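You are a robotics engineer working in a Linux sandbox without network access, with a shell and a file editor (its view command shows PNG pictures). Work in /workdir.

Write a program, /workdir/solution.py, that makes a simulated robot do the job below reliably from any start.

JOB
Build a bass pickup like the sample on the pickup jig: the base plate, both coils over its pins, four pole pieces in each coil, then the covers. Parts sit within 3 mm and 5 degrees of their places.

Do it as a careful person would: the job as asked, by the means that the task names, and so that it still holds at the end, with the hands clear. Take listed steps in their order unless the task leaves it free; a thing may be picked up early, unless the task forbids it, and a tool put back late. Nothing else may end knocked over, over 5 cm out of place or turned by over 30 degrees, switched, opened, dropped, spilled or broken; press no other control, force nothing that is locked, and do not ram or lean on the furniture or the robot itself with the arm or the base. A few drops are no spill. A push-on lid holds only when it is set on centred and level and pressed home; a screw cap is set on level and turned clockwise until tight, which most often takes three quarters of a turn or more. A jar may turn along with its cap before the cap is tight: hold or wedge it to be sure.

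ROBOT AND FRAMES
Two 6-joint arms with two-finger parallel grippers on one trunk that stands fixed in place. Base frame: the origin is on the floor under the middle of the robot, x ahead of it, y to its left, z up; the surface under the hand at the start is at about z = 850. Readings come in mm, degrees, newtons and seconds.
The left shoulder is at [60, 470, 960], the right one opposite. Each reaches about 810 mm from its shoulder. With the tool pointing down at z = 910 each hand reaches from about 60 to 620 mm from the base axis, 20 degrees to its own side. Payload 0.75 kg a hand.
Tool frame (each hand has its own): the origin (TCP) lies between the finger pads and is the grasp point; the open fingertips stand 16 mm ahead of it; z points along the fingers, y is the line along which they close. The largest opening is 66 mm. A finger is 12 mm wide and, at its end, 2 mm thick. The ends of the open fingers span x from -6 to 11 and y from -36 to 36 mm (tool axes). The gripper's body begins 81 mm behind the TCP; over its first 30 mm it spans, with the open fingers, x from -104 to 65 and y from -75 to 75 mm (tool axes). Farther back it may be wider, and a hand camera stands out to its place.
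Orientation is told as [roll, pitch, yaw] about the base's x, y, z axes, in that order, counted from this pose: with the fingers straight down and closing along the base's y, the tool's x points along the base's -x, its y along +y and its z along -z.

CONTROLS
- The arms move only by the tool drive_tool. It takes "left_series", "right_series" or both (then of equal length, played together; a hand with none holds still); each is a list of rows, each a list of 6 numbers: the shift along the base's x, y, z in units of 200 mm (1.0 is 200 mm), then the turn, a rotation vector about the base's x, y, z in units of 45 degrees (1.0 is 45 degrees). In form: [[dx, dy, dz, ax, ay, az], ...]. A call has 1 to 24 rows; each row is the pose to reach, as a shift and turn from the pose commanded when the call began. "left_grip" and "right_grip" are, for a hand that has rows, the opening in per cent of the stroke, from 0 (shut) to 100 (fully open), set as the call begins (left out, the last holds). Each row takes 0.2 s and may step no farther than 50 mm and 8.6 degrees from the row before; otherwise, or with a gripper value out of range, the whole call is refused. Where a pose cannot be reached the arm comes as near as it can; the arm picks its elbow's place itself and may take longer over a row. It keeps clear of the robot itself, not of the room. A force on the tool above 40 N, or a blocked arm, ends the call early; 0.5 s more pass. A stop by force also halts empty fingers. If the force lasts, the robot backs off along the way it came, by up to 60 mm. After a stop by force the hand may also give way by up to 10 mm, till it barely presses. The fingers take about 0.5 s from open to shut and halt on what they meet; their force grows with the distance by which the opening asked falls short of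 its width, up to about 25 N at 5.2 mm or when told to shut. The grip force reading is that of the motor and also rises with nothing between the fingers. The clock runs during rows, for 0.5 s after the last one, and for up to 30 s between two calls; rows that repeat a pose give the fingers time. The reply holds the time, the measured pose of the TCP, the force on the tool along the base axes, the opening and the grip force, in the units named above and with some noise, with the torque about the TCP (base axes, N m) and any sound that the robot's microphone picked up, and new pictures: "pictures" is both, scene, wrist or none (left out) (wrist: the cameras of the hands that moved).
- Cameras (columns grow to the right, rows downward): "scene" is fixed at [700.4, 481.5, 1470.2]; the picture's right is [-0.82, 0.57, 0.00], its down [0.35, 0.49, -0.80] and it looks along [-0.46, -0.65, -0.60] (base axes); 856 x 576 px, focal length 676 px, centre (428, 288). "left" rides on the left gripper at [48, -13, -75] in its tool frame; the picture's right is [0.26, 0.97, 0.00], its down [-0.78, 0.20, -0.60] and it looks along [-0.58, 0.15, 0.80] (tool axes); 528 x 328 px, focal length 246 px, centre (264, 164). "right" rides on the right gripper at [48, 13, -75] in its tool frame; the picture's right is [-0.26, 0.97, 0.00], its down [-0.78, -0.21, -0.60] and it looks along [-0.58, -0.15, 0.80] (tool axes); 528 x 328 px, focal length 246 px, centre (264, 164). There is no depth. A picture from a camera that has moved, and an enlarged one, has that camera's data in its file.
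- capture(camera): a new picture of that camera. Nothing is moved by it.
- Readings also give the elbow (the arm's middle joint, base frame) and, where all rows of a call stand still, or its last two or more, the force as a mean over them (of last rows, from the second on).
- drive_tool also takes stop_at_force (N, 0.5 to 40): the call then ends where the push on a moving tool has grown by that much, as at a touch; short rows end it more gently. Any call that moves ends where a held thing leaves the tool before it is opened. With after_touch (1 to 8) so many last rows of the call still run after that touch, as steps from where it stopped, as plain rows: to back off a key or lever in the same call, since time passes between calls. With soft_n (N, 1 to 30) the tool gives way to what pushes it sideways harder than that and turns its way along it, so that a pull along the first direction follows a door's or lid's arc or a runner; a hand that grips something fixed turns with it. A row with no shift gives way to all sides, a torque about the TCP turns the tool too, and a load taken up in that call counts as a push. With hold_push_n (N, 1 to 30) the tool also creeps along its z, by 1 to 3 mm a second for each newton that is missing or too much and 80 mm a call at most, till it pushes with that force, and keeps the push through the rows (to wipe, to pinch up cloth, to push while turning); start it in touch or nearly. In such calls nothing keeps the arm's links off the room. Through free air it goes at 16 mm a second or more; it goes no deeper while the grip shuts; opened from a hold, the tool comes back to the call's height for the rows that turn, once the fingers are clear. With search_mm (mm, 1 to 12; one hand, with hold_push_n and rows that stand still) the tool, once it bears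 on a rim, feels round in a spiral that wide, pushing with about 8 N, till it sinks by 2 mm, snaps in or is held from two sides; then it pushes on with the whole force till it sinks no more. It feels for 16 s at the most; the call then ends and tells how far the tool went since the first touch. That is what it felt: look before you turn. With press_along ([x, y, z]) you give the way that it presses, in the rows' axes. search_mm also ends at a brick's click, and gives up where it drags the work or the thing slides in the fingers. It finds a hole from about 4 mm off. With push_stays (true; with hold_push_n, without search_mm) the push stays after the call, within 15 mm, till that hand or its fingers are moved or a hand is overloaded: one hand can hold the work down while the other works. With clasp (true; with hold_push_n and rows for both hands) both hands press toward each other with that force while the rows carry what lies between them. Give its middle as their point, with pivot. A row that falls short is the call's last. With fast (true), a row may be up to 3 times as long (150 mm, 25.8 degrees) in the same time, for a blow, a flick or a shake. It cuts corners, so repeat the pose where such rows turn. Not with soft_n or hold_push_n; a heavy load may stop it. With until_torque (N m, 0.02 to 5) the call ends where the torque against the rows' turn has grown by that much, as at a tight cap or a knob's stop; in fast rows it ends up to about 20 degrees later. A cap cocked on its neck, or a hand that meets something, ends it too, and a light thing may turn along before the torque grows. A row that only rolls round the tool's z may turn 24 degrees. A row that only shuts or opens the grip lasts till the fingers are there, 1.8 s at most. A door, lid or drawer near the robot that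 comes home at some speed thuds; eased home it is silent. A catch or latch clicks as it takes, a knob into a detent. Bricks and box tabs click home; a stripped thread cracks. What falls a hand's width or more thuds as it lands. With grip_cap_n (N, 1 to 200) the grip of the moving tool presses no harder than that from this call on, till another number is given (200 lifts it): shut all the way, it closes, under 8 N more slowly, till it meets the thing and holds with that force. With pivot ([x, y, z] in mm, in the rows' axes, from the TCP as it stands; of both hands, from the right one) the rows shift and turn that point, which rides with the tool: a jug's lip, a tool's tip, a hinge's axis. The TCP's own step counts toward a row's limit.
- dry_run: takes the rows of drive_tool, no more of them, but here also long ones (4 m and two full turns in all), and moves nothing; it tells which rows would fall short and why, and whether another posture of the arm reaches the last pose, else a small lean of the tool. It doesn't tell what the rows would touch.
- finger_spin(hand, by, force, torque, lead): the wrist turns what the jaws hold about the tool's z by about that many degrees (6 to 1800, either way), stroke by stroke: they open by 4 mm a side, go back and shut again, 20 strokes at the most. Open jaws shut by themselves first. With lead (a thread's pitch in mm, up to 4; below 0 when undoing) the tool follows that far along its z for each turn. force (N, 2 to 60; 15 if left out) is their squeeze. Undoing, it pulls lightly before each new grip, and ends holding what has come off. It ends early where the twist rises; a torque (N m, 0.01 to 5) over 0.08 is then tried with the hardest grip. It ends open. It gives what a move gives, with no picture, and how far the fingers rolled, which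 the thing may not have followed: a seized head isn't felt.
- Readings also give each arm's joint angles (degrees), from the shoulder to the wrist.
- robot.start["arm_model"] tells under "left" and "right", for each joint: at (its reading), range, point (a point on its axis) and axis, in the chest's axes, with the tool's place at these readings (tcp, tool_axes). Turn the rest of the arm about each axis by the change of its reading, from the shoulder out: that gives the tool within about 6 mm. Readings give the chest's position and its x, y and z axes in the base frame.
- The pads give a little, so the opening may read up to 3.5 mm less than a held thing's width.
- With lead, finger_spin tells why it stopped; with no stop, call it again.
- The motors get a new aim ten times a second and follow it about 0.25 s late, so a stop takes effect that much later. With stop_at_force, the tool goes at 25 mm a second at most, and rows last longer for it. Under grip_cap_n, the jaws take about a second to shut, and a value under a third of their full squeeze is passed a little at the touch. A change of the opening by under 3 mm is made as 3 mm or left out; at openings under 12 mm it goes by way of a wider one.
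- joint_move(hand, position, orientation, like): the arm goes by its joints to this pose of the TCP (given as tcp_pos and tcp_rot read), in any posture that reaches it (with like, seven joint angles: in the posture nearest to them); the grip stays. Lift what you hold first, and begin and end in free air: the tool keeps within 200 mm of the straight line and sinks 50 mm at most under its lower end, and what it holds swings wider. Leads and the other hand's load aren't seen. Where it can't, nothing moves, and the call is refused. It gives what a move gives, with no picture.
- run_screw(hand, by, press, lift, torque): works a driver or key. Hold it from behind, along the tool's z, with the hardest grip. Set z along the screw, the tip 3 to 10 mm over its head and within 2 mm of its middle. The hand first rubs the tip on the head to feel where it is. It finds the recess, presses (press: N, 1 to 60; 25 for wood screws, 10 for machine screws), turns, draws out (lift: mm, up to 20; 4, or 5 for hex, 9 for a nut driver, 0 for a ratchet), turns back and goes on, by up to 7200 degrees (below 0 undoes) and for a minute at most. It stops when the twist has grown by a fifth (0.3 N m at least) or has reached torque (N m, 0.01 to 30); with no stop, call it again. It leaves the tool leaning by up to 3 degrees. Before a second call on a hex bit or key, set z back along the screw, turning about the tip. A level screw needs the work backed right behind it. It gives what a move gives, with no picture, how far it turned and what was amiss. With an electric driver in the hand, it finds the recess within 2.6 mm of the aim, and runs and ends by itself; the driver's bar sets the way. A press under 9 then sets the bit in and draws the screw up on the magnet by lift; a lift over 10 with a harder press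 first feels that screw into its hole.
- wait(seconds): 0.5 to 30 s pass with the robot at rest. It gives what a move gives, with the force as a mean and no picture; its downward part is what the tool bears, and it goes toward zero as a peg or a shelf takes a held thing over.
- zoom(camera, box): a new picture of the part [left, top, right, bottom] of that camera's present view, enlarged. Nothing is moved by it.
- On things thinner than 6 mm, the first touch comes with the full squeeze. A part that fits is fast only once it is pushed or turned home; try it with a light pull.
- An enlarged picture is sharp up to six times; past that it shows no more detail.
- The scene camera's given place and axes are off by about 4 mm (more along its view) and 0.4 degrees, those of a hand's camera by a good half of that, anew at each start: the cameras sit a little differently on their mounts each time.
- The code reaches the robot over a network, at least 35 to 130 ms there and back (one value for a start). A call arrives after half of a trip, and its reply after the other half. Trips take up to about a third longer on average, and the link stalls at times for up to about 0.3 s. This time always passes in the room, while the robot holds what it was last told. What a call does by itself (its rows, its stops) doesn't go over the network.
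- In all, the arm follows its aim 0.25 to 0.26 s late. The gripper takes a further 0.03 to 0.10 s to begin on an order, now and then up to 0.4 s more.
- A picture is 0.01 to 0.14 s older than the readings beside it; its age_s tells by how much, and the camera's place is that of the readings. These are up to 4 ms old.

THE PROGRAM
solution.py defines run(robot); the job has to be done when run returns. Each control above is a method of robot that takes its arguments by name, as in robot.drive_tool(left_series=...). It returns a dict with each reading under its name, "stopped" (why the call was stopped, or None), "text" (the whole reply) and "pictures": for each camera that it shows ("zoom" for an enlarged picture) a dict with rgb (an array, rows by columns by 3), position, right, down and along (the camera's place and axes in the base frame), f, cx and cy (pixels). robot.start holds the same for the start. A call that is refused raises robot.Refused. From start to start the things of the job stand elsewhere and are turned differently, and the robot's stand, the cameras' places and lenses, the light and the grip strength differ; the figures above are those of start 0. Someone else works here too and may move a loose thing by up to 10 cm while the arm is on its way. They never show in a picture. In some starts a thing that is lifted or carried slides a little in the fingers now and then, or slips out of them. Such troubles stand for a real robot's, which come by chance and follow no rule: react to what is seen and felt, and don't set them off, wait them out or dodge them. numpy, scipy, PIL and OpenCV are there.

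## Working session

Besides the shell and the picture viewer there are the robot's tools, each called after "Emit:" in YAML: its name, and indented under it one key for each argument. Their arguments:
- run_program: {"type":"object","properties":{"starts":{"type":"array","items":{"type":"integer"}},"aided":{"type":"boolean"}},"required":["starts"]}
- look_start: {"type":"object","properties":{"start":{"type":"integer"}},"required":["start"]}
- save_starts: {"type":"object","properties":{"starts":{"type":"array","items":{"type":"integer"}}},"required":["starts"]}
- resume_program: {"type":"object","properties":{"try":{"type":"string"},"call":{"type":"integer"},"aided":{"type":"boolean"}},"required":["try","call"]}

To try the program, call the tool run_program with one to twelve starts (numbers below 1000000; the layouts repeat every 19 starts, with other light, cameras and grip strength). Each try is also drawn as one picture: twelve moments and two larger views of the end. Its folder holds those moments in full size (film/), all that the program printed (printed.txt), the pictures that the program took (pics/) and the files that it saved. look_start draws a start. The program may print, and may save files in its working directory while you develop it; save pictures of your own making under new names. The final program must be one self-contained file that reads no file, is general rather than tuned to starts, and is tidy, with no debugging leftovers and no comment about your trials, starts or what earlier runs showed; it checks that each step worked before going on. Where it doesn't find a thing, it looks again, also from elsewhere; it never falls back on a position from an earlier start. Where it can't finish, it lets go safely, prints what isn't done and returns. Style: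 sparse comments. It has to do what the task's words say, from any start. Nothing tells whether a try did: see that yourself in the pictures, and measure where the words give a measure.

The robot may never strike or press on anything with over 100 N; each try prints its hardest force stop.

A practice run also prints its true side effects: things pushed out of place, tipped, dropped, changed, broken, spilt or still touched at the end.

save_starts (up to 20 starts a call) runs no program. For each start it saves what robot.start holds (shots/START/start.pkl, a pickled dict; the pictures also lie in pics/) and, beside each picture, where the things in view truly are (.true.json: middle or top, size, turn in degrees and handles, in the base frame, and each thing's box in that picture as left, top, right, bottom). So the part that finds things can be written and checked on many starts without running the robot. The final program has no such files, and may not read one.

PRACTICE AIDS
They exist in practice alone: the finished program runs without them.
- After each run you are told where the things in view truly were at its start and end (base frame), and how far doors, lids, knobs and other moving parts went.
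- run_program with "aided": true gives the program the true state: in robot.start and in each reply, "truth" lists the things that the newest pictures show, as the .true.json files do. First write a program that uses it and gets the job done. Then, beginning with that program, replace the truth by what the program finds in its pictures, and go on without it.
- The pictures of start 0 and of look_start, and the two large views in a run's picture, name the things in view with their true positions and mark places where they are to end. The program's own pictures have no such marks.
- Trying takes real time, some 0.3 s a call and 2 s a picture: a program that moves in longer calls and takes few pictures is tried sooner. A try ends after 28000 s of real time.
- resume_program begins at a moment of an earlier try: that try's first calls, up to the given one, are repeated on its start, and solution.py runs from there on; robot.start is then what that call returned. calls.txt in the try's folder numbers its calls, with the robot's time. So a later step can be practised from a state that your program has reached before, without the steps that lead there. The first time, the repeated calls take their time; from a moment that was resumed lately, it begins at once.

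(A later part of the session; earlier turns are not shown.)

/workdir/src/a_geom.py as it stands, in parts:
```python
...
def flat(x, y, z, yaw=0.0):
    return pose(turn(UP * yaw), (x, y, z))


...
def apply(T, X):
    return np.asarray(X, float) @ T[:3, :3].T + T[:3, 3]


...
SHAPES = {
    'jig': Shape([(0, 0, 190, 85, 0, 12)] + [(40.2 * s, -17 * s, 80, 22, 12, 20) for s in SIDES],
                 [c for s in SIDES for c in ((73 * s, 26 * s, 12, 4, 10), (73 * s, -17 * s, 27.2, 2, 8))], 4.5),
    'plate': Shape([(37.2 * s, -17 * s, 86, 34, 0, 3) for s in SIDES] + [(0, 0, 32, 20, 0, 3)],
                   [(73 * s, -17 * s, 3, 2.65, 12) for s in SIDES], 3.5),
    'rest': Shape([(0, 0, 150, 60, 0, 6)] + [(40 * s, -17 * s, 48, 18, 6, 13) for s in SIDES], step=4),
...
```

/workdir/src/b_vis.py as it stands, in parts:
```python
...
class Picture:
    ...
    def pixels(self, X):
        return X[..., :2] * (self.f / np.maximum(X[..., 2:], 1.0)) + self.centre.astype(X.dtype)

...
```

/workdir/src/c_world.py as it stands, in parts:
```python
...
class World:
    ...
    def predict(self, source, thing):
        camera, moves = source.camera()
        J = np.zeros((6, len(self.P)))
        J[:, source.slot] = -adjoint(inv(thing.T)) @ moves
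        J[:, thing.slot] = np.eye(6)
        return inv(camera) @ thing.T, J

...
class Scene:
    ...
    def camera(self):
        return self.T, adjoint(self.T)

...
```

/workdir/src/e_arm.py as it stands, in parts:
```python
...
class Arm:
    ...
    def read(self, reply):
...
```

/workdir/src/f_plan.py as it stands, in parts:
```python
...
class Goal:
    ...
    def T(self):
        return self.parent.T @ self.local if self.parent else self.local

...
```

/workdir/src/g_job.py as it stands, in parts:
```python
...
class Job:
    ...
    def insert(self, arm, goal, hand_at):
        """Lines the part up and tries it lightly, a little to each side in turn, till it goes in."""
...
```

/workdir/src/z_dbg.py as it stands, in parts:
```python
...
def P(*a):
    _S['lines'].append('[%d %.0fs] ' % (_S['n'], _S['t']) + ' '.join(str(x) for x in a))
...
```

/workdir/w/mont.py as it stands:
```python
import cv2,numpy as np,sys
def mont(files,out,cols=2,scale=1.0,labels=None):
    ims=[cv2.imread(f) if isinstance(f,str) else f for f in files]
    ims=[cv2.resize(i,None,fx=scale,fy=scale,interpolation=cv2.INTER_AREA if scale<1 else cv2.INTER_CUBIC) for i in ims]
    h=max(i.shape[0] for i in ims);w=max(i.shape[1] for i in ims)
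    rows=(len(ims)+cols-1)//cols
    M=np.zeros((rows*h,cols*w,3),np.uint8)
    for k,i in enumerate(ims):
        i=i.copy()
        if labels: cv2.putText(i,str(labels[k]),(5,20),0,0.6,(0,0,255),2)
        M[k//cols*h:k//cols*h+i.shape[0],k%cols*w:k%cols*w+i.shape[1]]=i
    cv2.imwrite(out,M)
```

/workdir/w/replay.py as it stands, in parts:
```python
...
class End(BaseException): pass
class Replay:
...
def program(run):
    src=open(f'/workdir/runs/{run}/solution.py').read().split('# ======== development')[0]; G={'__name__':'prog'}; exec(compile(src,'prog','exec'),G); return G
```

```bash
cd /workdir; for s in 20 31 37; do echo "=== $s"; awk -F'[][ ]' '$2>=36 && $2<=100' runs/013_start$s/trace.txt | grep -v known | awk '/ROUTE coil/{print; exit} {print}' | cut -c1-170 | tail -52; done
```

```text
=== 20
[46 61s]       move r [409.4  19.2 868. ] miss [-0.3 -0.8 -0.4] off 0.8 F [-6.9, -8.0, -0.8] w 46.0
[47 62s]       move r [409.4  19.2 861. ] miss [ 0.2 -0.8 -1.2] off 0.8 F [0.4, 0.8, 2.3] w 46.0
[48 63s]       move r [409.4  19.2 861. ] miss [-0.1 -0.2 -0.1] off 0.2 F [-5.9, -8.0, 0.3] w 46.0
[49 64s]     grip r 0 -> 33.5
[50 65s]       move r [409.5  19.3 861.7] miss [-0.6 -0.2  1.4] off 0.7 F [-2.5, -2.9, -2.5] w 33.5
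[51 66s]       move r [409.5  19.3 873.1] miss [-0.6 -0.9 -4.7] off 1.4 F [1.1, 1.8, -4.2] w 33.5
[52 67s]       move r [409.5  19.3 887.1] miss [-0.7 -0.9 -4.8] off 1.5 F [3.0, 2.3, -4.7] w 33.5
[52 67s] picked [ 30.  -17.   -1.9] yaw -180.0 tilt 11.9
[53 68s]       move r [408.8  18.4 919. ] miss [ 0.  -0.8 -3. ] off 1.1 F [1.3, 2.4, -4.7] w 33.5
[54 69s]       move r [ 420.1 -177.8  919. ] miss [ 0.6 -1.4 -2.9] off 2.1 F [6.2, 3.9, -2.0] w 33.5
[55 70s]       move r [ 420.1 -177.8  892.7] miss [-0.7 -1.2 -1.2] off 1.7 F [1.1, -0.3, 0.8] w 33.5
[57 71s]    in hand q 0.62 0.62 0.63 n 76 change [-0.2 -0.1  0.3] [0.  0.1 0.1] wide [-1.   0.9 -0.2]
[57 71s]    match jig q 0.72 n 12 chi 0 [ 0.2  0.3 -0. ] [ 0. -0.  0.]
[57 71s]    match coil q 0.60 n 13 chi 0 [ 0.1  0.1 -0.1] [-0. -0.  0.]
[58 74s]       move r [ 419.8 -177.3  884.1] miss [-0.3 -0.6 -1. ] off 0.8 F [-0.2, 0.2, 0.9] w 33.5
[59 74s]       move r [ 419.8 -177.3  880.1] miss [-0.3 -0.2 -1.3] off 0.5 F [0.0, 0.0, 1.4] w 33.5
[60 75s]       move r [ 419.8 -177.3  880.1] miss [-0.1 -1.1 -1.2] off 1.1 F [0.8, 0.5, -5.7] w 33.5
[62 76s]    in hand q 0.59 0.60 0.61 n 76 change [-0.2 -0.1  0.4] [0.  0.2 0.2] wide [-1.1  1.2 -0.1]
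[62 76s]    match jig q 0.72 n 29 chi 1 [-0.   0.2  0.1] [-0.  0. -0.]
[63 78s]       move r [ 419.8 -177.2  879.6] miss [ 0.1 -0.9 -0.3] off 0.9 F [6.0, 4.2, -2.2] w 33.5
[64 78s]       move r [ 419.8 -177.2  879.6] miss [ 0.  -0.9 -0.3] off 0.9 F [5.9, 4.6, -2.3] w 33.5
[65 79s]       move r [ 419.8 -177.2  879.6] miss [-0.2 -0.9 -0.3] off 0.9 F [5.4, 3.5, -2.1] w 33.5
[66 80s]       move r [ 419.8 -177.2  879.6] miss [ 0.2 -0.7 -0.2] off 0.8 F [3.2, 2.1, -1.8] w 33.5
[67 81s]       move r [ 419.8 -177.2  874.1] miss [-0.3 -0.2  0.6] off 0.4 F [0.9, -1.0, 2.8] w 33.5
[68 81s]       move r [ 419.8 -177.2  868.2] miss [ 0.6  0.3 -0.1] off 0.7 F [0.2, -0.3, 10.0] w 33.5
[69 82s]       move r [ 420.4 -177.   867.9] miss [0.  0.2 0.2] off 0.2 F [-2.3, -1.5, 0.5] w 33.5
[70 83s]     grip r 41.0 -> 40.6
[71 84s]       move r [ 420.4 -176.6  868.9] miss [0.4 0.3 0.8] off 0.5 F [0.7, 0.4, -2.8] w 40.6
[72 85s]       move r [ 420.4 -176.6  880.3] miss [ 0.4 -0.1  0.7] off 0.4 F [0.8, 0.6, -3.6] w 40.6
[73 86s]       move r [ 420.4 -176.6  892.3] miss [0.5 0.2 0.9] off 0.5 F [1.4, 0.1, -3.6] w 40.6
[75 87s]    match jig q 0.69 n 56 chi 2 [ 0.4  0.  -0.1] [-0. -0. -0.]
[75 87s]    match plate q 0.54 n 86 chi 1 [-0.4  0.5 -0.3] [ 0.1 -0.   0.2]
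[75 87s]    match plate+ q 0.62 n 86 chi 326 [-0.5  0.1 -0.5] [ 4.1 -1.2  0.2]
[75 87s] NOT SEATED plate [0.73 3.44]
[75 87s] PRESS
[76 88s]       move r [ 420.7 -176.9  919.1] miss [-0.3  0.5  0.8] off 0.5 F [0.8, 0.2, -3.6] w 40.6
[77 89s]       move r [ 436.5 -147.5  919.1] miss [-1.1  0.9  0.4] off 1.4 F [-5.0, -4.4, -2.0] w 40.6
[78 90s]       move r [ 436.5 -147.5  898.1] miss [0.  0.4 0.3] off 0.4 F [0.3, 1.3, 1.7] w 40.6
[79 90s]     grip r 16 -> 15.5
[80 91s]       move r [ 436.5 -147.5  887.1] miss [ 0.1 -0.   0.1] off 0.1 F [0.4, 0.0, 2.0] w 15.5
[81 92s]       move r [ 436.5 -147.5  872.1] miss [-0.5  0.1  2.9] off 0.5 F [-1.2, -1.0, 9.5] w 15.5
[82 93s]       move r [ 436.5 -147.5  872.1] miss [0.9 0.8 3. ] off 1.2 F [-5.7, -4.2, 3.9] w 15.8
[82 93s]     BLOCKED [1.2 3. ] 3.9
[83 94s]       move r [ 437.4 -146.7  875.6] miss [ 0.  -0.1  0.4] off 0.1 F [0.4, 0.3, -3.8] w 15.5
[84 94s]       move r [ 437.4 -146.7  887. ] miss [0.3 0.8 1.6] off 0.8 F [2.9, 2.3, -2.2] w 15.5
[85 95s]       move r [ 437.4 -146.7  899. ] miss [-0.5  0.5  0.7] off 0.7 F [0.5, 1.1, -2.8] w 15.5
[86 96s]     grip r 46.0 -> 46.6
[88 97s]    match jig q 0.68 n 76 chi 1 [0.3 0.1 0. ] [-0.  -0.2 -0.1]
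[88 97s]    match coil q 0.58 n 149 chi 2 [-0.2 -0.3 -0.5] [ 0.  -0.2 -0. ]
[88 97s]    match plate q 0.60 n 99 chi 2 [ 0.4  0.1 -2.7] [-2.  -1.2 -0.5]
[88 97s] PLACED plate [1.05 1.28]
[88 97s] ROUTE coil [ 371.2 -292.   849.9] yaw 50.6 tilt 0.0 cost 0.2 right goal [ 419.9 -177.4  870.5] yaw -90.1 tilt 3.2
=== 31
[42 67s]    match plate q 0.58 n 84 chi 2 [-0.3  0.2  0. ] [-0.1 -0.  -0. ]
[43 68s]       move r [298.4  72.  867. ] miss [-0.5 -0.1 -0.8] off 0.5 F [0.4, 1.9, 1.4] w 46.0
[44 69s]       move r [298.4  72.  859.5] miss [-0.6 -0.  -0.3] off 0.6 F [0.5, 1.9, 2.7] w 46.0
[45 71s]     grip r 0 -> 33.5
[46 72s]       move r [297.8  72.1 859.5] miss [-0.1 -0.3 -0. ] off 0.4 F [-0.8, -3.0, -3.0] w 33.5
[47 72s]       move r [297.8  72.1 870.9] miss [-0.7 -0.5 -0.6] off 1.0 F [0.1, 0.2, -4.2] w 33.5
[48 73s]       move r [297.8  72.1 884.9] miss [-0.6 -0.9 -3.7] off 1.1 F [1.3, 1.7, -4.9] w 33.5
[48 73s] picked [ 29.  -17.   -3.1] yaw 179.9 tilt 6.1
[49 74s]       move r [297.2  71.2 918.6] miss [-0.3 -0.9 -1.1] off 1.1 F [-4.8, -10.7, -3.4] w 33.5
[50 76s]       move r [327.3   4.7 928.4] miss [-0.2 -3.  -3.3] off 3.1 F [6.9, 11.0, -0.2] w 33.5
[51 78s]       move r [349.7 -69.9 918.5] miss [-0.2 -0.2 -1.9] off 0.5 F [5.9, 8.7, -1.4] w 33.5
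[52 79s]       move r [349.7 -69.9 891.4] miss [-0.2 -0.3 -1.4] off 0.5 F [0.6, 0.6, 0.7] w 33.5
[54 81s]    in hand q 0.46 0.49 0.60 n 82 change [-0.4 -0.   0.6] [-1.1  3.   0. ] wide [-1.1  3.   0. ]
[55 83s]       move r [349.8 -70.3 921. ] miss [-1.5  0.9 -1. ] off 1.8 F [-5.0, -7.7, -3.1] w 33.5
[57 84s]    in hand q 0.48 0.44 0.59 n 84 change [-0.3 -0.1  0.5] [-0.   3.   0.1] wide [-0.   3.   0.1]
[57 84s]    match jig q 0.73 n 12 chi 0 [-0.2  0.4 -0. ] [0. 0. 0.]
[58 86s]       move r [349.5 -70.4 882.9] miss [ 0.  -0.2 -0.8] off 0.2 F [0.5, 0.0, 0.9] w 33.5
[59 86s]       move r [349.5 -70.4 878.9] miss [-0.2 -0.  -0.7] off 0.2 F [0.3, 0.4, 1.3] w 33.5
[61 88s]    in hand q 0.46 0.46 0.57 n 80 change [-0.3  0.   1.2] [-1.5  3.9 -0. ] wide [-1.5  3.9 -0. ]
[61 88s]    match jig q 0.67 n 27 chi 0 [ 0.1 -0.1 -0.1] [0.  0.  0.1]
[62 89s]       move r [349.5 -70.4 879.1] miss [-0.8  0.6 -0.7] off 1.0 F [1.8, 4.4, -4.4] w 33.5
[63 90s]       move r [349.5 -70.4 879.1] miss [ 0.2 -0.3  0. ] off 0.6 F [5.3, 8.6, -1.9] w 33.5
[64 91s]       move r [349.5 -70.4 879.1] miss [-0.3  0.8  0.7] off 1.1 F [-4.9, -6.1, -1.8] w 33.5
[65 92s]       move r [349.5 -70.4 879.1] miss [ 0.1 -0.3 -2.1] off 0.5 F [5.9, 8.9, -2.2] w 33.5
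[66 93s]       move r [349.5 -70.4 873.6] miss [-0.4 -0.6 -1.4] off 0.9 F [-1.0, -1.4, -1.2] w 33.5
[67 94s]       move r [349.5 -70.4 867.7] miss [-0.   0.1  0.6] off 0.1 F [1.0, -0.1, 2.3] w 33.5
[68 95s]       move r [349.5 -70.2 868.1] miss [ 0.1  0.  -0.2] off 0.3 F [-2.2, -3.3, -1.1] w 33.5
[69 96s]     grip r 41.0 -> 41.5
[70 97s]       move r [349.6 -70.1 868.6] miss [-0.2 -0.3 -0.3] off 0.4 F [1.1, 2.3, -2.1] w 41.5
[71 97s]       move r [349.6 -70.1 880. ] miss [0.6 1.5 2.6] off 1.6 F [1.2, 3.1, -2.7] w 41.5
[72 98s]       move r [349.6 -70.1 892. ] miss [0.9 0.7 1.6] off 1.2 F [0.0, 0.9, -3.0] w 41.5
[74 100s]    match jig q 0.66 n 55 chi 0 [-0.1 -0.   0.1] [ 0.1 -0.   0. ]
[74 100s]    match plate q 0.52 n 84 chi 0 [ 0.2 -0.2 -0. ] [ 0.  -0.   0.2]
[74 100s]    match plate+ q 0.59 n 84 chi 344 [ 0.2 -0.2 -0.9] [ 4.  -1.6  0.1]
[74 100s] NOT SEATED plate [0.68 3.7 ]
[74 100s] PRESS
[75 101s]       move r [350.3 -69.5 919.5] miss [0.1 0.3 1.7] off 0.3 F [-0.1, 0.6, -2.8] w 41.5
[76 102s]       move r [332.3 -99.2 919.5] miss [0.4 0.5 0.9] off 0.6 F [5.1, 7.6, 0.6] w 41.5
[77 103s]       move r [332.3 -99.2 898. ] miss [ 0.5 -0.1  1.1] off 0.5 F [0.2, -0.1, 1.8] w 41.5
[78 104s]     grip r 16 -> 15.5
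[79 105s]       move r [332.3 -99.2 887. ] miss [-0.3  0.1  0.1] off 0.3 F [-0.3, 0.7, 3.3] w 15.5
[80 106s]       move r [332.3 -99.2 872. ] miss [0.5 0.3 2.4] off 0.5 F [-0.6, 0.0, 6.8] w 15.8
[81 107s]       move r [332.3 -99.2 872. ] miss [0.5 0.3 2.3] off 0.5 F [-0.4, 0.8, 9.8] w 15.5
[81 107s]     BLOCKED [0.5 2.3] 9.8
[82 108s]       move r [332.7 -98.9 874.9] miss [-0.   0.  -0.3] off 0.0 F [0.5, 1.7, -3.0] w 15.5
[83 109s]       move r [332.7 -98.9 886.3] miss [0.3 0.4 0.4] off 0.4 F [0.3, 0.8, -3.2] w 15.5
[84 110s]       move r [332.7 -98.9 898.3] miss [0.2 0.4 0.4] off 0.4 F [0.6, 0.3, -2.7] w 15.5
[85 111s]     grip r 46.0 -> 46.5
[87 112s]    match jig q 0.64 n 75 chi 1 [-0.  -0.1 -0.1] [0.  0.1 0.1]
[87 112s]    match plate q 0.59 n 102 chi 3 [ 0.8 -0.1 -1.9] [-4.2  0.2 -0.3]
[87 112s] PLACED plate [ 1.19 -0.71]
[87 112s] ROUTE coil [ 382.2 -255.6  850. ] yaw 25.5 tilt 0.0 cost 0.1 right goal [349.6 -68.3 871. ] yaw 89.9 tilt 1.4
=== 37
[51 79s]       move r [286.2 120.7 901.2] miss [ 0.3 -0.2  0.8] off 0.3 F [-0.1, 1.5, 3.4] w 65.9
[52 80s]     grip r 46.0 -> 46.1
[54 81s]    match plate q 0.58 n 95 chi 5 [ 0.1 -2.  -1.2] [-0.1  0.   0.1]
[55 82s]       move r [284.9 120.8 874.2] miss [-0.4 -0.6  0.6] off 0.7 F [0.6, 0.6, 1.6] w 46.1
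[57 83s]    match plate q 0.55 n 89 chi 1 [-0.1  0.3 -0.1] [-0.1 -0.  -0. ]
[58 84s]       move r [284.8 120.7 867.2] miss [ 0.2 -0.4 -0.3] off 0.5 F [-0.1, 0.8, 2.2] w 46.1
[59 85s]       move r [284.8 120.7 861.2] miss [-0.1 -0.9  0.7] off 0.9 F [1.5, 0.2, 1.4] w 46.1
[60 86s]       move r [284.8 120.7 861.2] miss [-0.4 -0.2 -0.1] off 0.5 F [-1.7, -4.2, 1.2] w 46.1
[61 87s]     grip r 0 -> 33.3
[62 88s]       move r [285.  121.6 862. ] miss [-0.1 -0.1 -0.4] off 0.2 F [2.3, 5.2, -2.4] w 33.3
[63 89s]       move r [285.  121.6 873.4] miss [-1.2 -2.4 -6.3] off 2.9 F [0.4, 1.5, -4.7] w 33.3
[64 90s]       move r [285.  121.6 887.4] miss [-0.7 -1.6 -5.7] off 1.9 F [0.1, 2.8, -4.8] w 33.3
[64 90s] picked [ 31.2 -17.   -0.8] yaw -180.0 tilt 24.0
[65 90s]       move r [284.2 120.  920. ] miss [-1.3 -1.  -4.5] off 2.1 F [0.8, 1.5, -4.4] w 33.3
[66 93s]       move r [ 314.  -133.1  920. ] miss [-0.2 -1.  -2.5] off 1.3 F [3.8, 4.4, -2.4] w 33.3
[67 94s]       move r [ 314.  -133.1  893.8] miss [-0.7 -1.  -0.8] off 1.4 F [0.8, 0.6, 1.0] w 33.3
[69 95s]    in hand q 0.56 0.56 0.58 n 80 change [ 0.  -0.1  0.2] [-0.1  0.2 -0.1] wide [-0.9  0.6 -0.1]
[69 95s]    match jig q 0.68 n 13 chi 1 [-0.2  0.8 -0.2] [0. 0. 0.]
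[70 96s]       move r [ 313.7 -132.6  885. ] miss [-0.3 -0.9 -1. ] off 1.0 F [0.3, 0.4, 1.3] w 33.3
[71 97s]       move r [ 313.7 -132.6  881. ] miss [-0.5 -1.  -0.4] off 1.4 F [0.0, 0.2, 2.0] w 33.3
[72 98s]       move r [ 313.7 -132.6  881. ] miss [-0.7 -0.9 -1.9] off 1.4 F [2.6, 1.6, -2.1] w 33.3
[74 99s]    in hand q 0.49 0.49 0.53 n 80 change [-0.3  0.1 -1.4] [-0.2 -2.4 -0.1] wide [-0.2 -2.4 -0.1]
[74 99s]    match jig q 0.60 n 27 chi 0 [ 0. -0. -0.] [-0.  0. -0.]
[75 100s]       move r [ 313.9 -132.3  878.8] miss [-0.6 -0.5 -0.7] off 0.8 F [-3.2, -3.1, -1.4] w 33.3
[76 101s]       move r [ 313.9 -132.3  878.8] miss [-0.6 -0.3 -1.1] off 0.7 F [-3.1, -3.2, -1.5] w 33.3
[77 102s]       move r [ 313.9 -132.3  878.8] miss [0.1 0.2 0.2] off 0.3 F [1.4, 2.3, -3.8] w 33.3
[78 103s]       move r [ 313.9 -132.3  873.3] miss [ 0.4 -0.2  0.6] off 0.4 F [0.2, 0.0, 2.1] w 33.3
[79 104s]       move r [ 313.9 -132.3  867.4] miss [0.6 0.4 1.6] off 1.0 F [-0.1, -0.7, 4.9] w 33.3
[80 105s]       move r [ 313.9 -132.3  867.4] miss [0.6 0.5 1.5] off 1.0 F [0.1, -1.0, 9.3] w 33.3
[81 106s]       move r [ 314.4 -131.8  868.7] miss [-0.  -0.1  0.3] off 0.1 F [-1.8, -2.6, -1.0] w 33.3
[82 107s]     grip r 41.0 -> 41.3
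[83 108s]       move r [ 315.6 -131.6  869.6] miss [ 0.1 -0.6 -0.3] off 0.6 F [0.3, 0.9, -3.8] w 41.3
[84 108s]       move r [ 315.6 -131.6  881. ] miss [ 0.3 -0.2 -0.1] off 0.4 F [1.2, 0.0, -3.5] w 41.3
[85 109s]       move r [ 315.6 -131.6  893. ] miss [ 0.2 -0.2 -0.1] off 0.3 F [0.4, 0.6, -3.9] w 41.3
[87 110s]    match jig q 0.69 n 59 chi 1 [-0.2  0.1 -0.1] [-0.1  0.  -0.1]
[87 110s]    match plate q 0.47 n 90 chi 0 [-0.6  0.4  0.1] [ 0.1  0.  -0. ]
[87 110s]    match plate+ q 0.53 n 93 chi 290 [-0.7  0.5 -0.9] [ 3.6 -1.2 -0.4]
[87 110s] NOT SEATED plate [1.29 2.83]
[87 110s] PRESS
[88 112s]       move r [ 315.7 -131.9  919.9] miss [-0.2  0.3 -0.3] off 0.4 F [0.8, 1.5, -4.1] w 41.3
[89 113s]       move r [ 330.7 -101.8  919.9] miss [-0.1 -0.2  0.5] off 0.2 F [-3.5, -4.6, -0.4] w 41.3
[90 114s]       move r [ 330.7 -101.8  898.1] miss [-0.3  0.1  0.7] off 0.3 F [0.3, -0.4, 2.4] w 41.3
[91 115s]     grip r 16 -> 16.3
[92 116s]       move r [ 330.7 -101.8  887.1] miss [ 0.8 -0.3  0.3] off 0.9 F [-0.2, -0.3, 3.0] w 16.3
[93 116s]       move r [ 330.7 -101.8  887.1] miss [-0.3  0.1 -1. ] off 0.3 F [-1.6, -1.1, 1.1] w 16.3
[94 117s]       move r [ 330.7 -101.8  872.1] miss [1.5 0.7 3.5] off 1.6 F [-1.2, -3.5, 11.4] w 16.3
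[95 118s]       move r [ 330.7 -101.8  872.1] miss [2.  1.2 3.6] off 2.3 F [-0.3, -1.9, 10.0] w 16.3
[95 118s]     BLOCKED [2.3 3.6] 10.0
[96 119s]       move r [ 332.7 -100.6  876.3] miss [ 0.3 -0.2  0.6] off 0.4 F [1.5, 0.8, -3.1] w 16.3
[97 120s]       move r [ 332.7 -100.6  887.7] miss [-0.3  0.6  0.6] off 0.7 F [-0.4, 0.9, -2.4] w 16.3
[98 121s]       move r [ 332.7 -100.6  899.7] miss [-0.7  0.2  0.3] off 0.7 F [1.2, 1.1, -4.1] w 16.3
[99 122s]     grip r 46.0 -> 46.4
```

```bash
cd /workdir; export OMP_NUM_THREADS=1; python3 - <<'E'
import sys
sys.path.insert(0,'w')
from mont import mont
mont(['runs/013_start20/v0075.jpg','runs/013_start31/v0074.jpg','runs/013_start37/v0087.jpg','runs/013_start20/v0088.jpg'],'w/m.png',2,0.9,['20','31','37','20b'])
E
```

```text
(no output)
```

View /workdir/w/m.png

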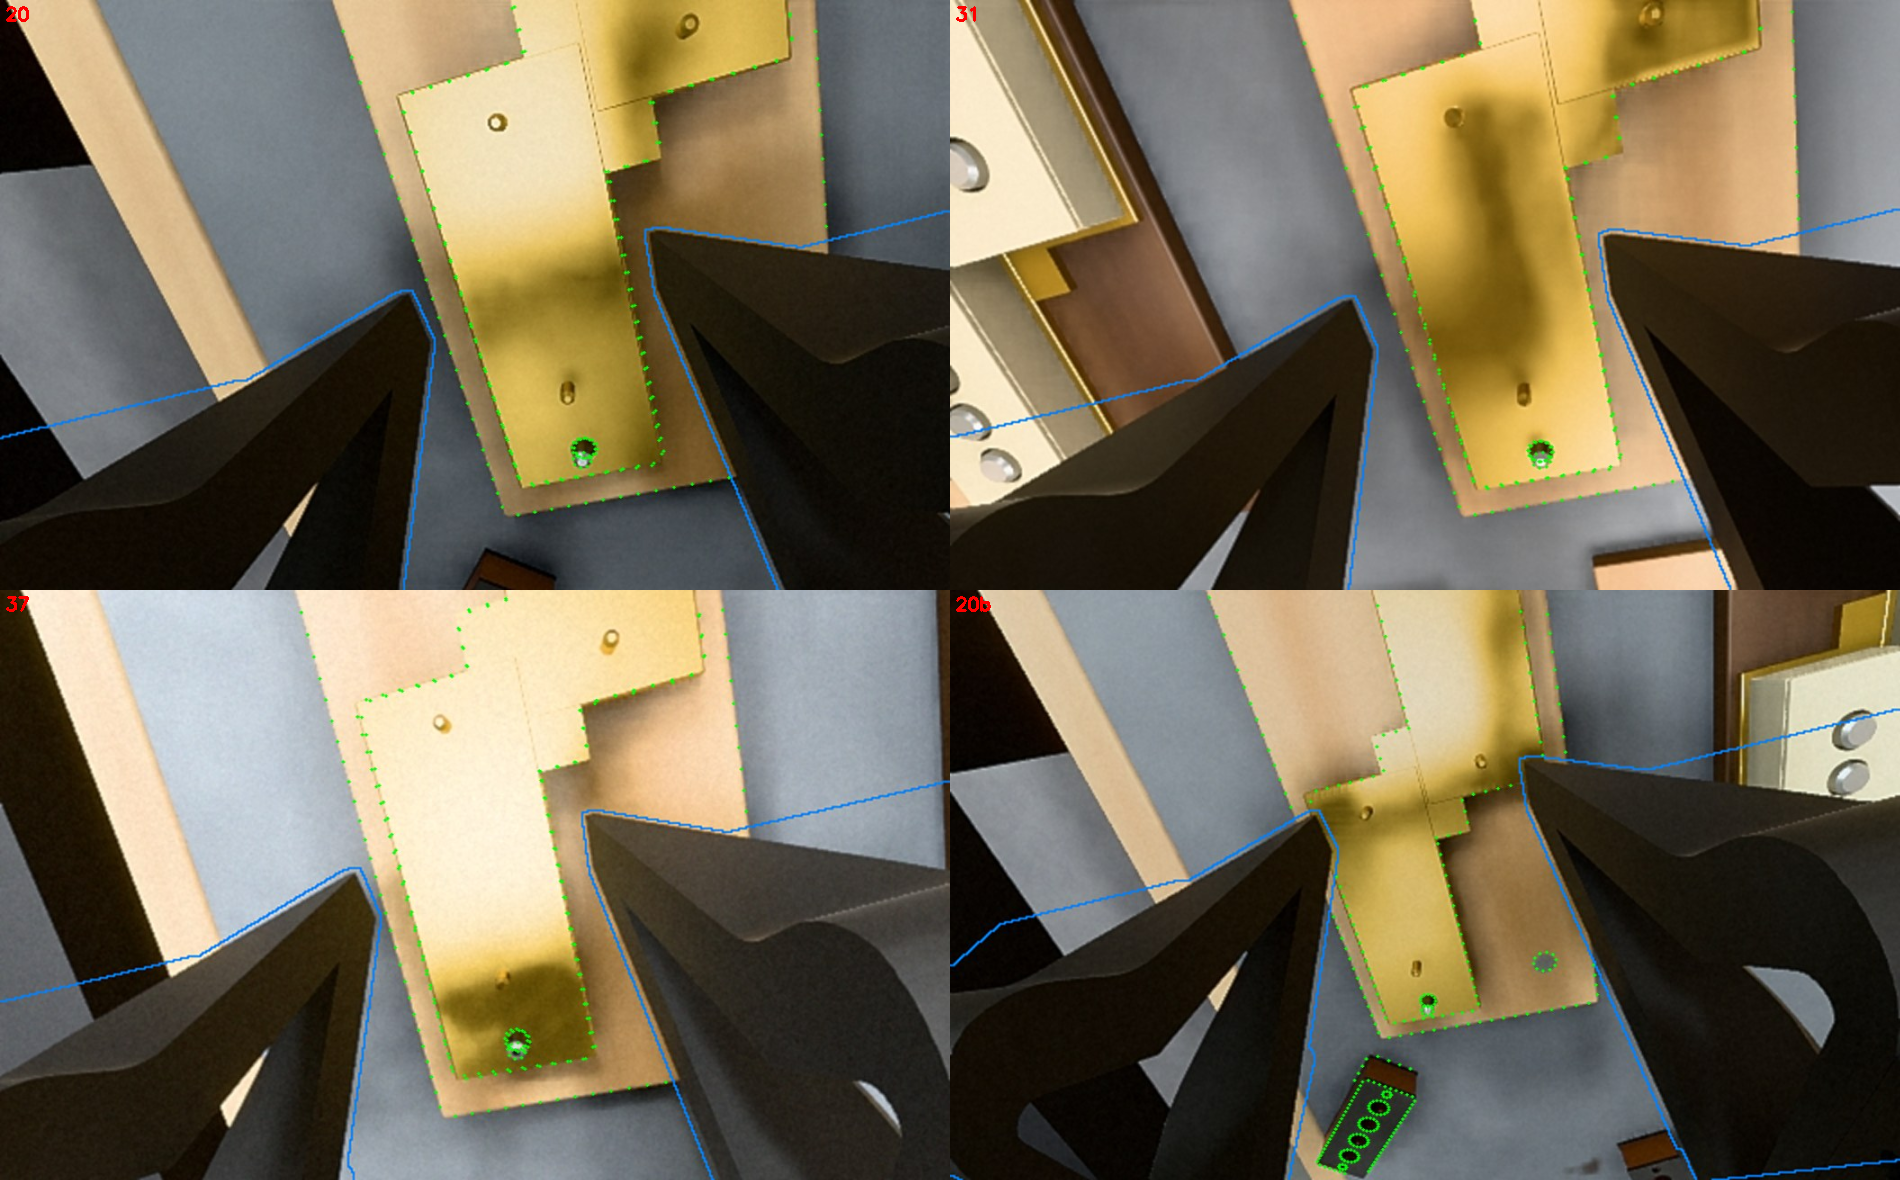

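```bash
cd /workdir; cat w/replay.py w/t22.py w/lib.py w/ed.py; ls runs/013_start20/pics | head -20; cat runs/013_start20/printed.txt | head -40
```

```text
import pickle,glob,cv2,numpy as np,os,sys
class End(BaseException): pass
class Replay:
    class Refused(Exception): pass
    def __init__(s,run):
        s.L=pickle.load(open(f'/workdir/runs/{run}/log.pkl','rb')); s.i=0; d=f'/workdir/runs/{run}/pics'
        s.F=sorted((f for f in glob.glob(d+'/*.png') if not os.path.basename(f).startswith('000_')),key=lambda f:int(os.path.basename(f).split('_')[0]))
        s.start=dict(s.L[0][2]); s.start['pictures']={k:dict(v,rgb=cv2.imread(f'{d}/000_{k}.png')[:,:,::-1].copy()) for k,v in s.start['cams'].items()}
    def __getattr__(s,name):
        def call(**kw):
            s.i+=1
            if s.i>=len(s.L): raise End()
            n,k,r=s.L[s.i]
            if n!=name: print('diverged at',s.i,n,name); raise End()
            if 'refused' in r: raise s.Refused(r['refused'])
            r=dict(r,text=''); r['pictures']={c:dict(v,rgb=cv2.imread(s.F.pop(0))[:,:,::-1].copy()) for c,v in r['cams'].items()}
            return r
        return call
def program(run):
    src=open(f'/workdir/runs/{run}/solution.py').read().split('# ======== development')[0]; G={'__name__':'prog'}; exec(compile(src,'prog','exec'),G); return G
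from replay import *
import io,contextlib
for run in sys.argv[1:]:
    G=program(run); D=[]; J=G['Job']; f=J.in_hand; st={'pick':0}
    def g(self,arm,picture,knocked):
        r=f(self,arm,picture,knocked)
        D.append(dict(run=run,n=rb.i,pick=st['pick'],kind=arm.held.kind,rgb=picture.rgb,f=picture.f,centre=picture.centre,mask=np.packbits(picture.mask),eye=arm.eye.copy(),taken=arm.taken.copy(),grasp=arm.grasp.copy(),width=arm.width,side=arm.side))
        return r
    J.in_hand=g; p=J.pick
    def pk(self,*a): st['pick']+=1; return p(self,*a)
    J.pick=pk
    rb=Replay(run)
    try: G['run'](rb)
    except End: print('ended early')
    pickle.dump(D,open(f'held_{run}.pkl','wb')); print(run,len(D),flush=True)
import glob,sys
for f in sorted(glob.glob('/workdir/src/[a-y]_*.py')): exec(compile(open(f).read(),f,'exec'))
np.set_printoptions(precision=2,suppress=True,linewidth=200)
def campose(p):
    u,_,vt=np.linalg.svd(np.stack([p['right'],p['down'],p['along']],1)); return pose(u@vt,p['position'])
def sub(f,a,b):
    f='/workdir/src/'+f
    s=open(f).read(); assert s.count(a)==1,(f,a,s.count(a)); open(f,'w').write(s.replace(a,b))
def between(f,a,b,new):
    f='/workdir/src/'+f
    s=open(f).read(); assert s.count(a)==1,(f,a,s.count(a)); i=s.index(a); j=s.index(b,i+1) if b else len(s); open(f,'w').write(s[:i]+new+s[j:])
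000_left.json
000_left.png
000_right.json
000_right.png
000_scene.json
000_scene.png
003_scene.json
003_scene.png
004_zoom.json
004_zoom.png
005_zoom.json
005_zoom.png
006_zoom.json
006_zoom.png
007_zoom.json
007_zoom.png
008_zoom.json
008_zoom.png
009_zoom.json
009_zoom.png
Trying again: the coil does not go home
Trying again: the coil is not where it was
Trying again: the coil does not go home
Trying again: the coil does not go home
Trying again: the coil does not go home
Trying again: the coil does not go home
Trying again: the coil is not in the fingers
Stopped: the coil does not go home
Not done: 2 of 2 coil parts are not in place.
Not done: 2 of 2 cover parts are not in place.
Not done: 8 of 8 pole parts are not in place.
```

```bash
cd /workdir/w; export OMP_NUM_THREADS=1 OPENBLAS_NUM_THREADS=1; cat > t31.py <<'E'
from replay import *
for run in sys.argv[1:]:
    G=program(run); D=[]; W=G['World']; f=W.match; J=G['Job']; st={'stage':'find'}
    def g(self,picture,thing,slack=0.0):
        r=f(self,picture,thing,slack)
        if thing.kind in('plate','jig') and not np.any(slack) and r.seen>30:
            M,Jc=self.predict(picture.source,thing); cam=picture.source.camera()[0]
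            D.append(dict(run=run,n=rb.i,kind=thing.kind,z=thing.T[2,3],stage=st['stage'],rgb=picture.rgb,f=picture.f,centre=picture.centre,mask=np.packbits(picture.mask),M=M,fit=r.M,q=r.quality,cam=cam,T=thing.T.copy(),S=Jc@self.P@Jc.T,others=[(t.kind,t.T.copy()) for t in self.things if t is not thing]))
        return r
    W.match=g; p=J.insert; c=J.confirm
    def ins(self,arm,goal,h):
        if goal.kind=='coil': raise End()
        return p(self,arm,goal,h)
    def conf(self,*a):
        st['stage']='confirm'; r=c(self,*a); st['stage']='after'; return r
    J.insert=ins; J.confirm=conf
    rb=Replay(run)
    try: G['run'](rb)
    except End: pass
    pickle.dump(D,open(f'plate_{run}.pkl','wb')); print(run,[(d['n'],d['kind'][0],d['stage'][0]) for d in D],flush=True)
E
(python3 t31.py 013_start20 013_start31 013_start37 013_start21 013_start22 013_start24 > o1.txt 2>&1 &
python3 t31.py 013_start26 013_start29 013_start30 013_start33 013_start34 013_start36 > o2.txt 2>&1; wait); cut -c1-400 o1.txt o2.txt
```

```text
013_start20 [(20, 'p', 'f'), (23, 'p', 'f'), (30, 'j', 'f'), (33, 'j', 'f'), (36, 'j', 'f'), (41, 'p', 'f'), (44, 'p', 'f'), (75, 'j', 'c'), (75, 'p', 'c'), (88, 'j', 'c'), (88, 'p', 'c'), (108, 'j', 'a'), (108, 'p', 'a')]
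013_start31 [(15, 'j', 'f'), (18, 'j', 'f'), (21, 'j', 'f'), (28, 'j', 'f'), (31, 'j', 'f'), (34, 'j', 'f'), (39, 'p', 'f'), (42, 'p', 'f'), (74, 'j', 'c'), (74, 'p', 'c'), (87, 'j', 'c'), (87, 'p', 'c'), (107, 'j', 'a')]
013_start37 [(15, 'j', 'f'), (18, 'j', 'f'), (21, 'j', 'f'), (28, 'j', 'f'), (31, 'j', 'f'), (34, 'j', 'f'), (54, 'p', 'f'), (57, 'p', 'f'), (87, 'j', 'c'), (87, 'p', 'c'), (101, 'j', 'c'), (101, 'p', 'c'), (122, 'j', 'a'), (122, 'p', 'a')]
013_start21 [(16, 'j', 'f'), (19, 'j', 'f'), (22, 'j', 'f'), (29, 'j', 'f'), (32, 'j', 'f'), (35, 'j', 'f'), (56, 'p', 'f'), (59, 'p', 'f'), (76, 'j', 'f'), (89, 'j', 'c'), (89, 'p', 'c'), (111, 'j', 'a'), (111, 'p', 'a')]
013_start22 [(18, 'p', 'f'), (28, 'j', 'f'), (31, 'j', 'f'), (34, 'j', 'f'), (50, 'p', 'f'), (53, 'p', 'f'), (85, 'j', 'c'), (85, 'p', 'c')]
Trying again: the place for the plate is not to be seen
Trying again: the place for the plate is not to be seen
Trying again: the place for the plate is not to be seen
Trying again: the place for the plate is not to be seen
Trying again: the place for the plate is not to be seen
013_start24 [(15, 'j', 'f'), (21, 'p', 'f'), (28, 'j', 'f'), (31, 'j', 'f'), (34, 'j', 'f'), (53, 'p', 'f'), (56, 'p', 'f'), (74, 'j', 'f'), (84, 'p', 'c'), (91, 'p', 'a'), (94, 'p', 'a'), (112, 'j', 'a'), (121, 'p', 'c'), (128, 'p', 'a'), (131, 'p', 'a'), (149, 'j', 'a'), (158, 'p', 'c'), (165, 'p', 'a'), (168, 'p', 'a'), (186, 'j', 'a'), (195, 'p', 'c'), (202, 'p', 'a'), (205, 'p', 'a'), (223, '
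013_start26 [(15, 'j', 'f'), (18, 'j', 'f'), (21, 'j', 'f'), (28, 'j', 'f'), (31, 'j', 'f'), (34, 'j', 'f'), (39, 'p', 'f'), (42, 'p', 'f'), (73, 'j', 'c'), (73, 'p', 'c')]
013_start29 [(17, 'p', 'f'), (20, 'p', 'f'), (23, 'p', 'f'), (30, 'j', 'f'), (33, 'j', 'f'), (36, 'j', 'f'), (41, 'p', 'f'), (44, 'p', 'f'), (75, 'j', 'c'), (75, 'p', 'c')]
013_start30 [(16, 'j', 'f'), (19, 'j', 'f'), (22, 'j', 'f'), (29, 'j', 'f'), (32, 'j', 'f'), (35, 'j', 'f'), (58, 'p', 'f'), (61, 'p', 'f'), (105, 'j', 'c'), (105, 'p', 'c'), (126, 'p', 'a')]
013_start33 [(17, 'j', 'f'), (20, 'j', 'f'), (23, 'j', 'f'), (30, 'j', 'f'), (33, 'j', 'f'), (36, 'j', 'f'), (41, 'p', 'f'), (44, 'p', 'f'), (74, 'j', 'c'), (74, 'p', 'c')]
013_start34 [(17, 'j', 'f'), (20, 'j', 'f'), (23, 'j', 'f'), (30, 'j', 'f'), (33, 'j', 'f'), (36, 'j', 'f'), (58, 'p', 'f'), (61, 'p', 'f'), (93, 'j', 'c'), (93, 'p', 'c'), (114, 'p', 'a')]
013_start36 [(20, 'p', 'f'), (30, 'j', 'f'), (33, 'j', 'f'), (36, 'j', 'f'), (60, 'p', 'f'), (63, 'p', 'f'), (95, 'j', 'c'), (95, 'p', 'c')]
```

```bash
cd /workdir/w; export OMP_NUM_THREADS=1 OPENBLAS_NUM_THREADS=1; cat > t32.py <<'E'
exec(open('lib.py').read())
import pickle
def load(run,n,kind='plate'):
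    return [d for d in pickle.load(open(f'plate_{run}.pkl','rb')) if d['n']==n and d['kind']==kind][0]
def pic(d):
    m=np.unpackbits(d['mask'])[:d['rgb'].shape[0]*d['rgb'].shape[1]].reshape(d['rgb'].shape[:2])>0
    return Picture(d['rgb'],d['f'],d['centre'],None,m)
if __name__=='__main__':
    out=[]
    for run,n in (('013_start20',75),('013_start31',74),('013_start20',44)):
        d=load(run,n); p=pic(d); M=d['fit']
        s=8; x,y=np.meshgrid(np.arange(-30,90,1/s),np.arange(-42,42,1/s)); X=np.dstack([x,y,0*x+3])
        if apply(M,[50,-17,3])[2]>apply(M,[-50,17,3])[2]: M=M@flat(0,0,0,np.pi)
        im=cv2.remap(p.rgb,p.pixels(apply(M,X)).astype(np.float32),None,cv2.INTER_CUBIC)[:,:,::-1].copy()
        for r in SHAPES['plate'].rows:
            if r[2]>2: cv2.circle(im,(int((r[0]+30)*s*16),int((r[1]+42)*s*16)),24,(255,0,0),-1,cv2.LINE_AA,4)
        out.append(im); print(inv(M)[:3,3])
    cv2.imwrite('m.png',np.vstack([np.hstack(out[:2]),np.hstack([out[2],out[2]*0])]))
E
python3 t32.py
```

```text
[ -6.05   4.15 120.07]
[ -1.82   3.3  123.5 ]
[ -6.86   4.68 106.38]
```

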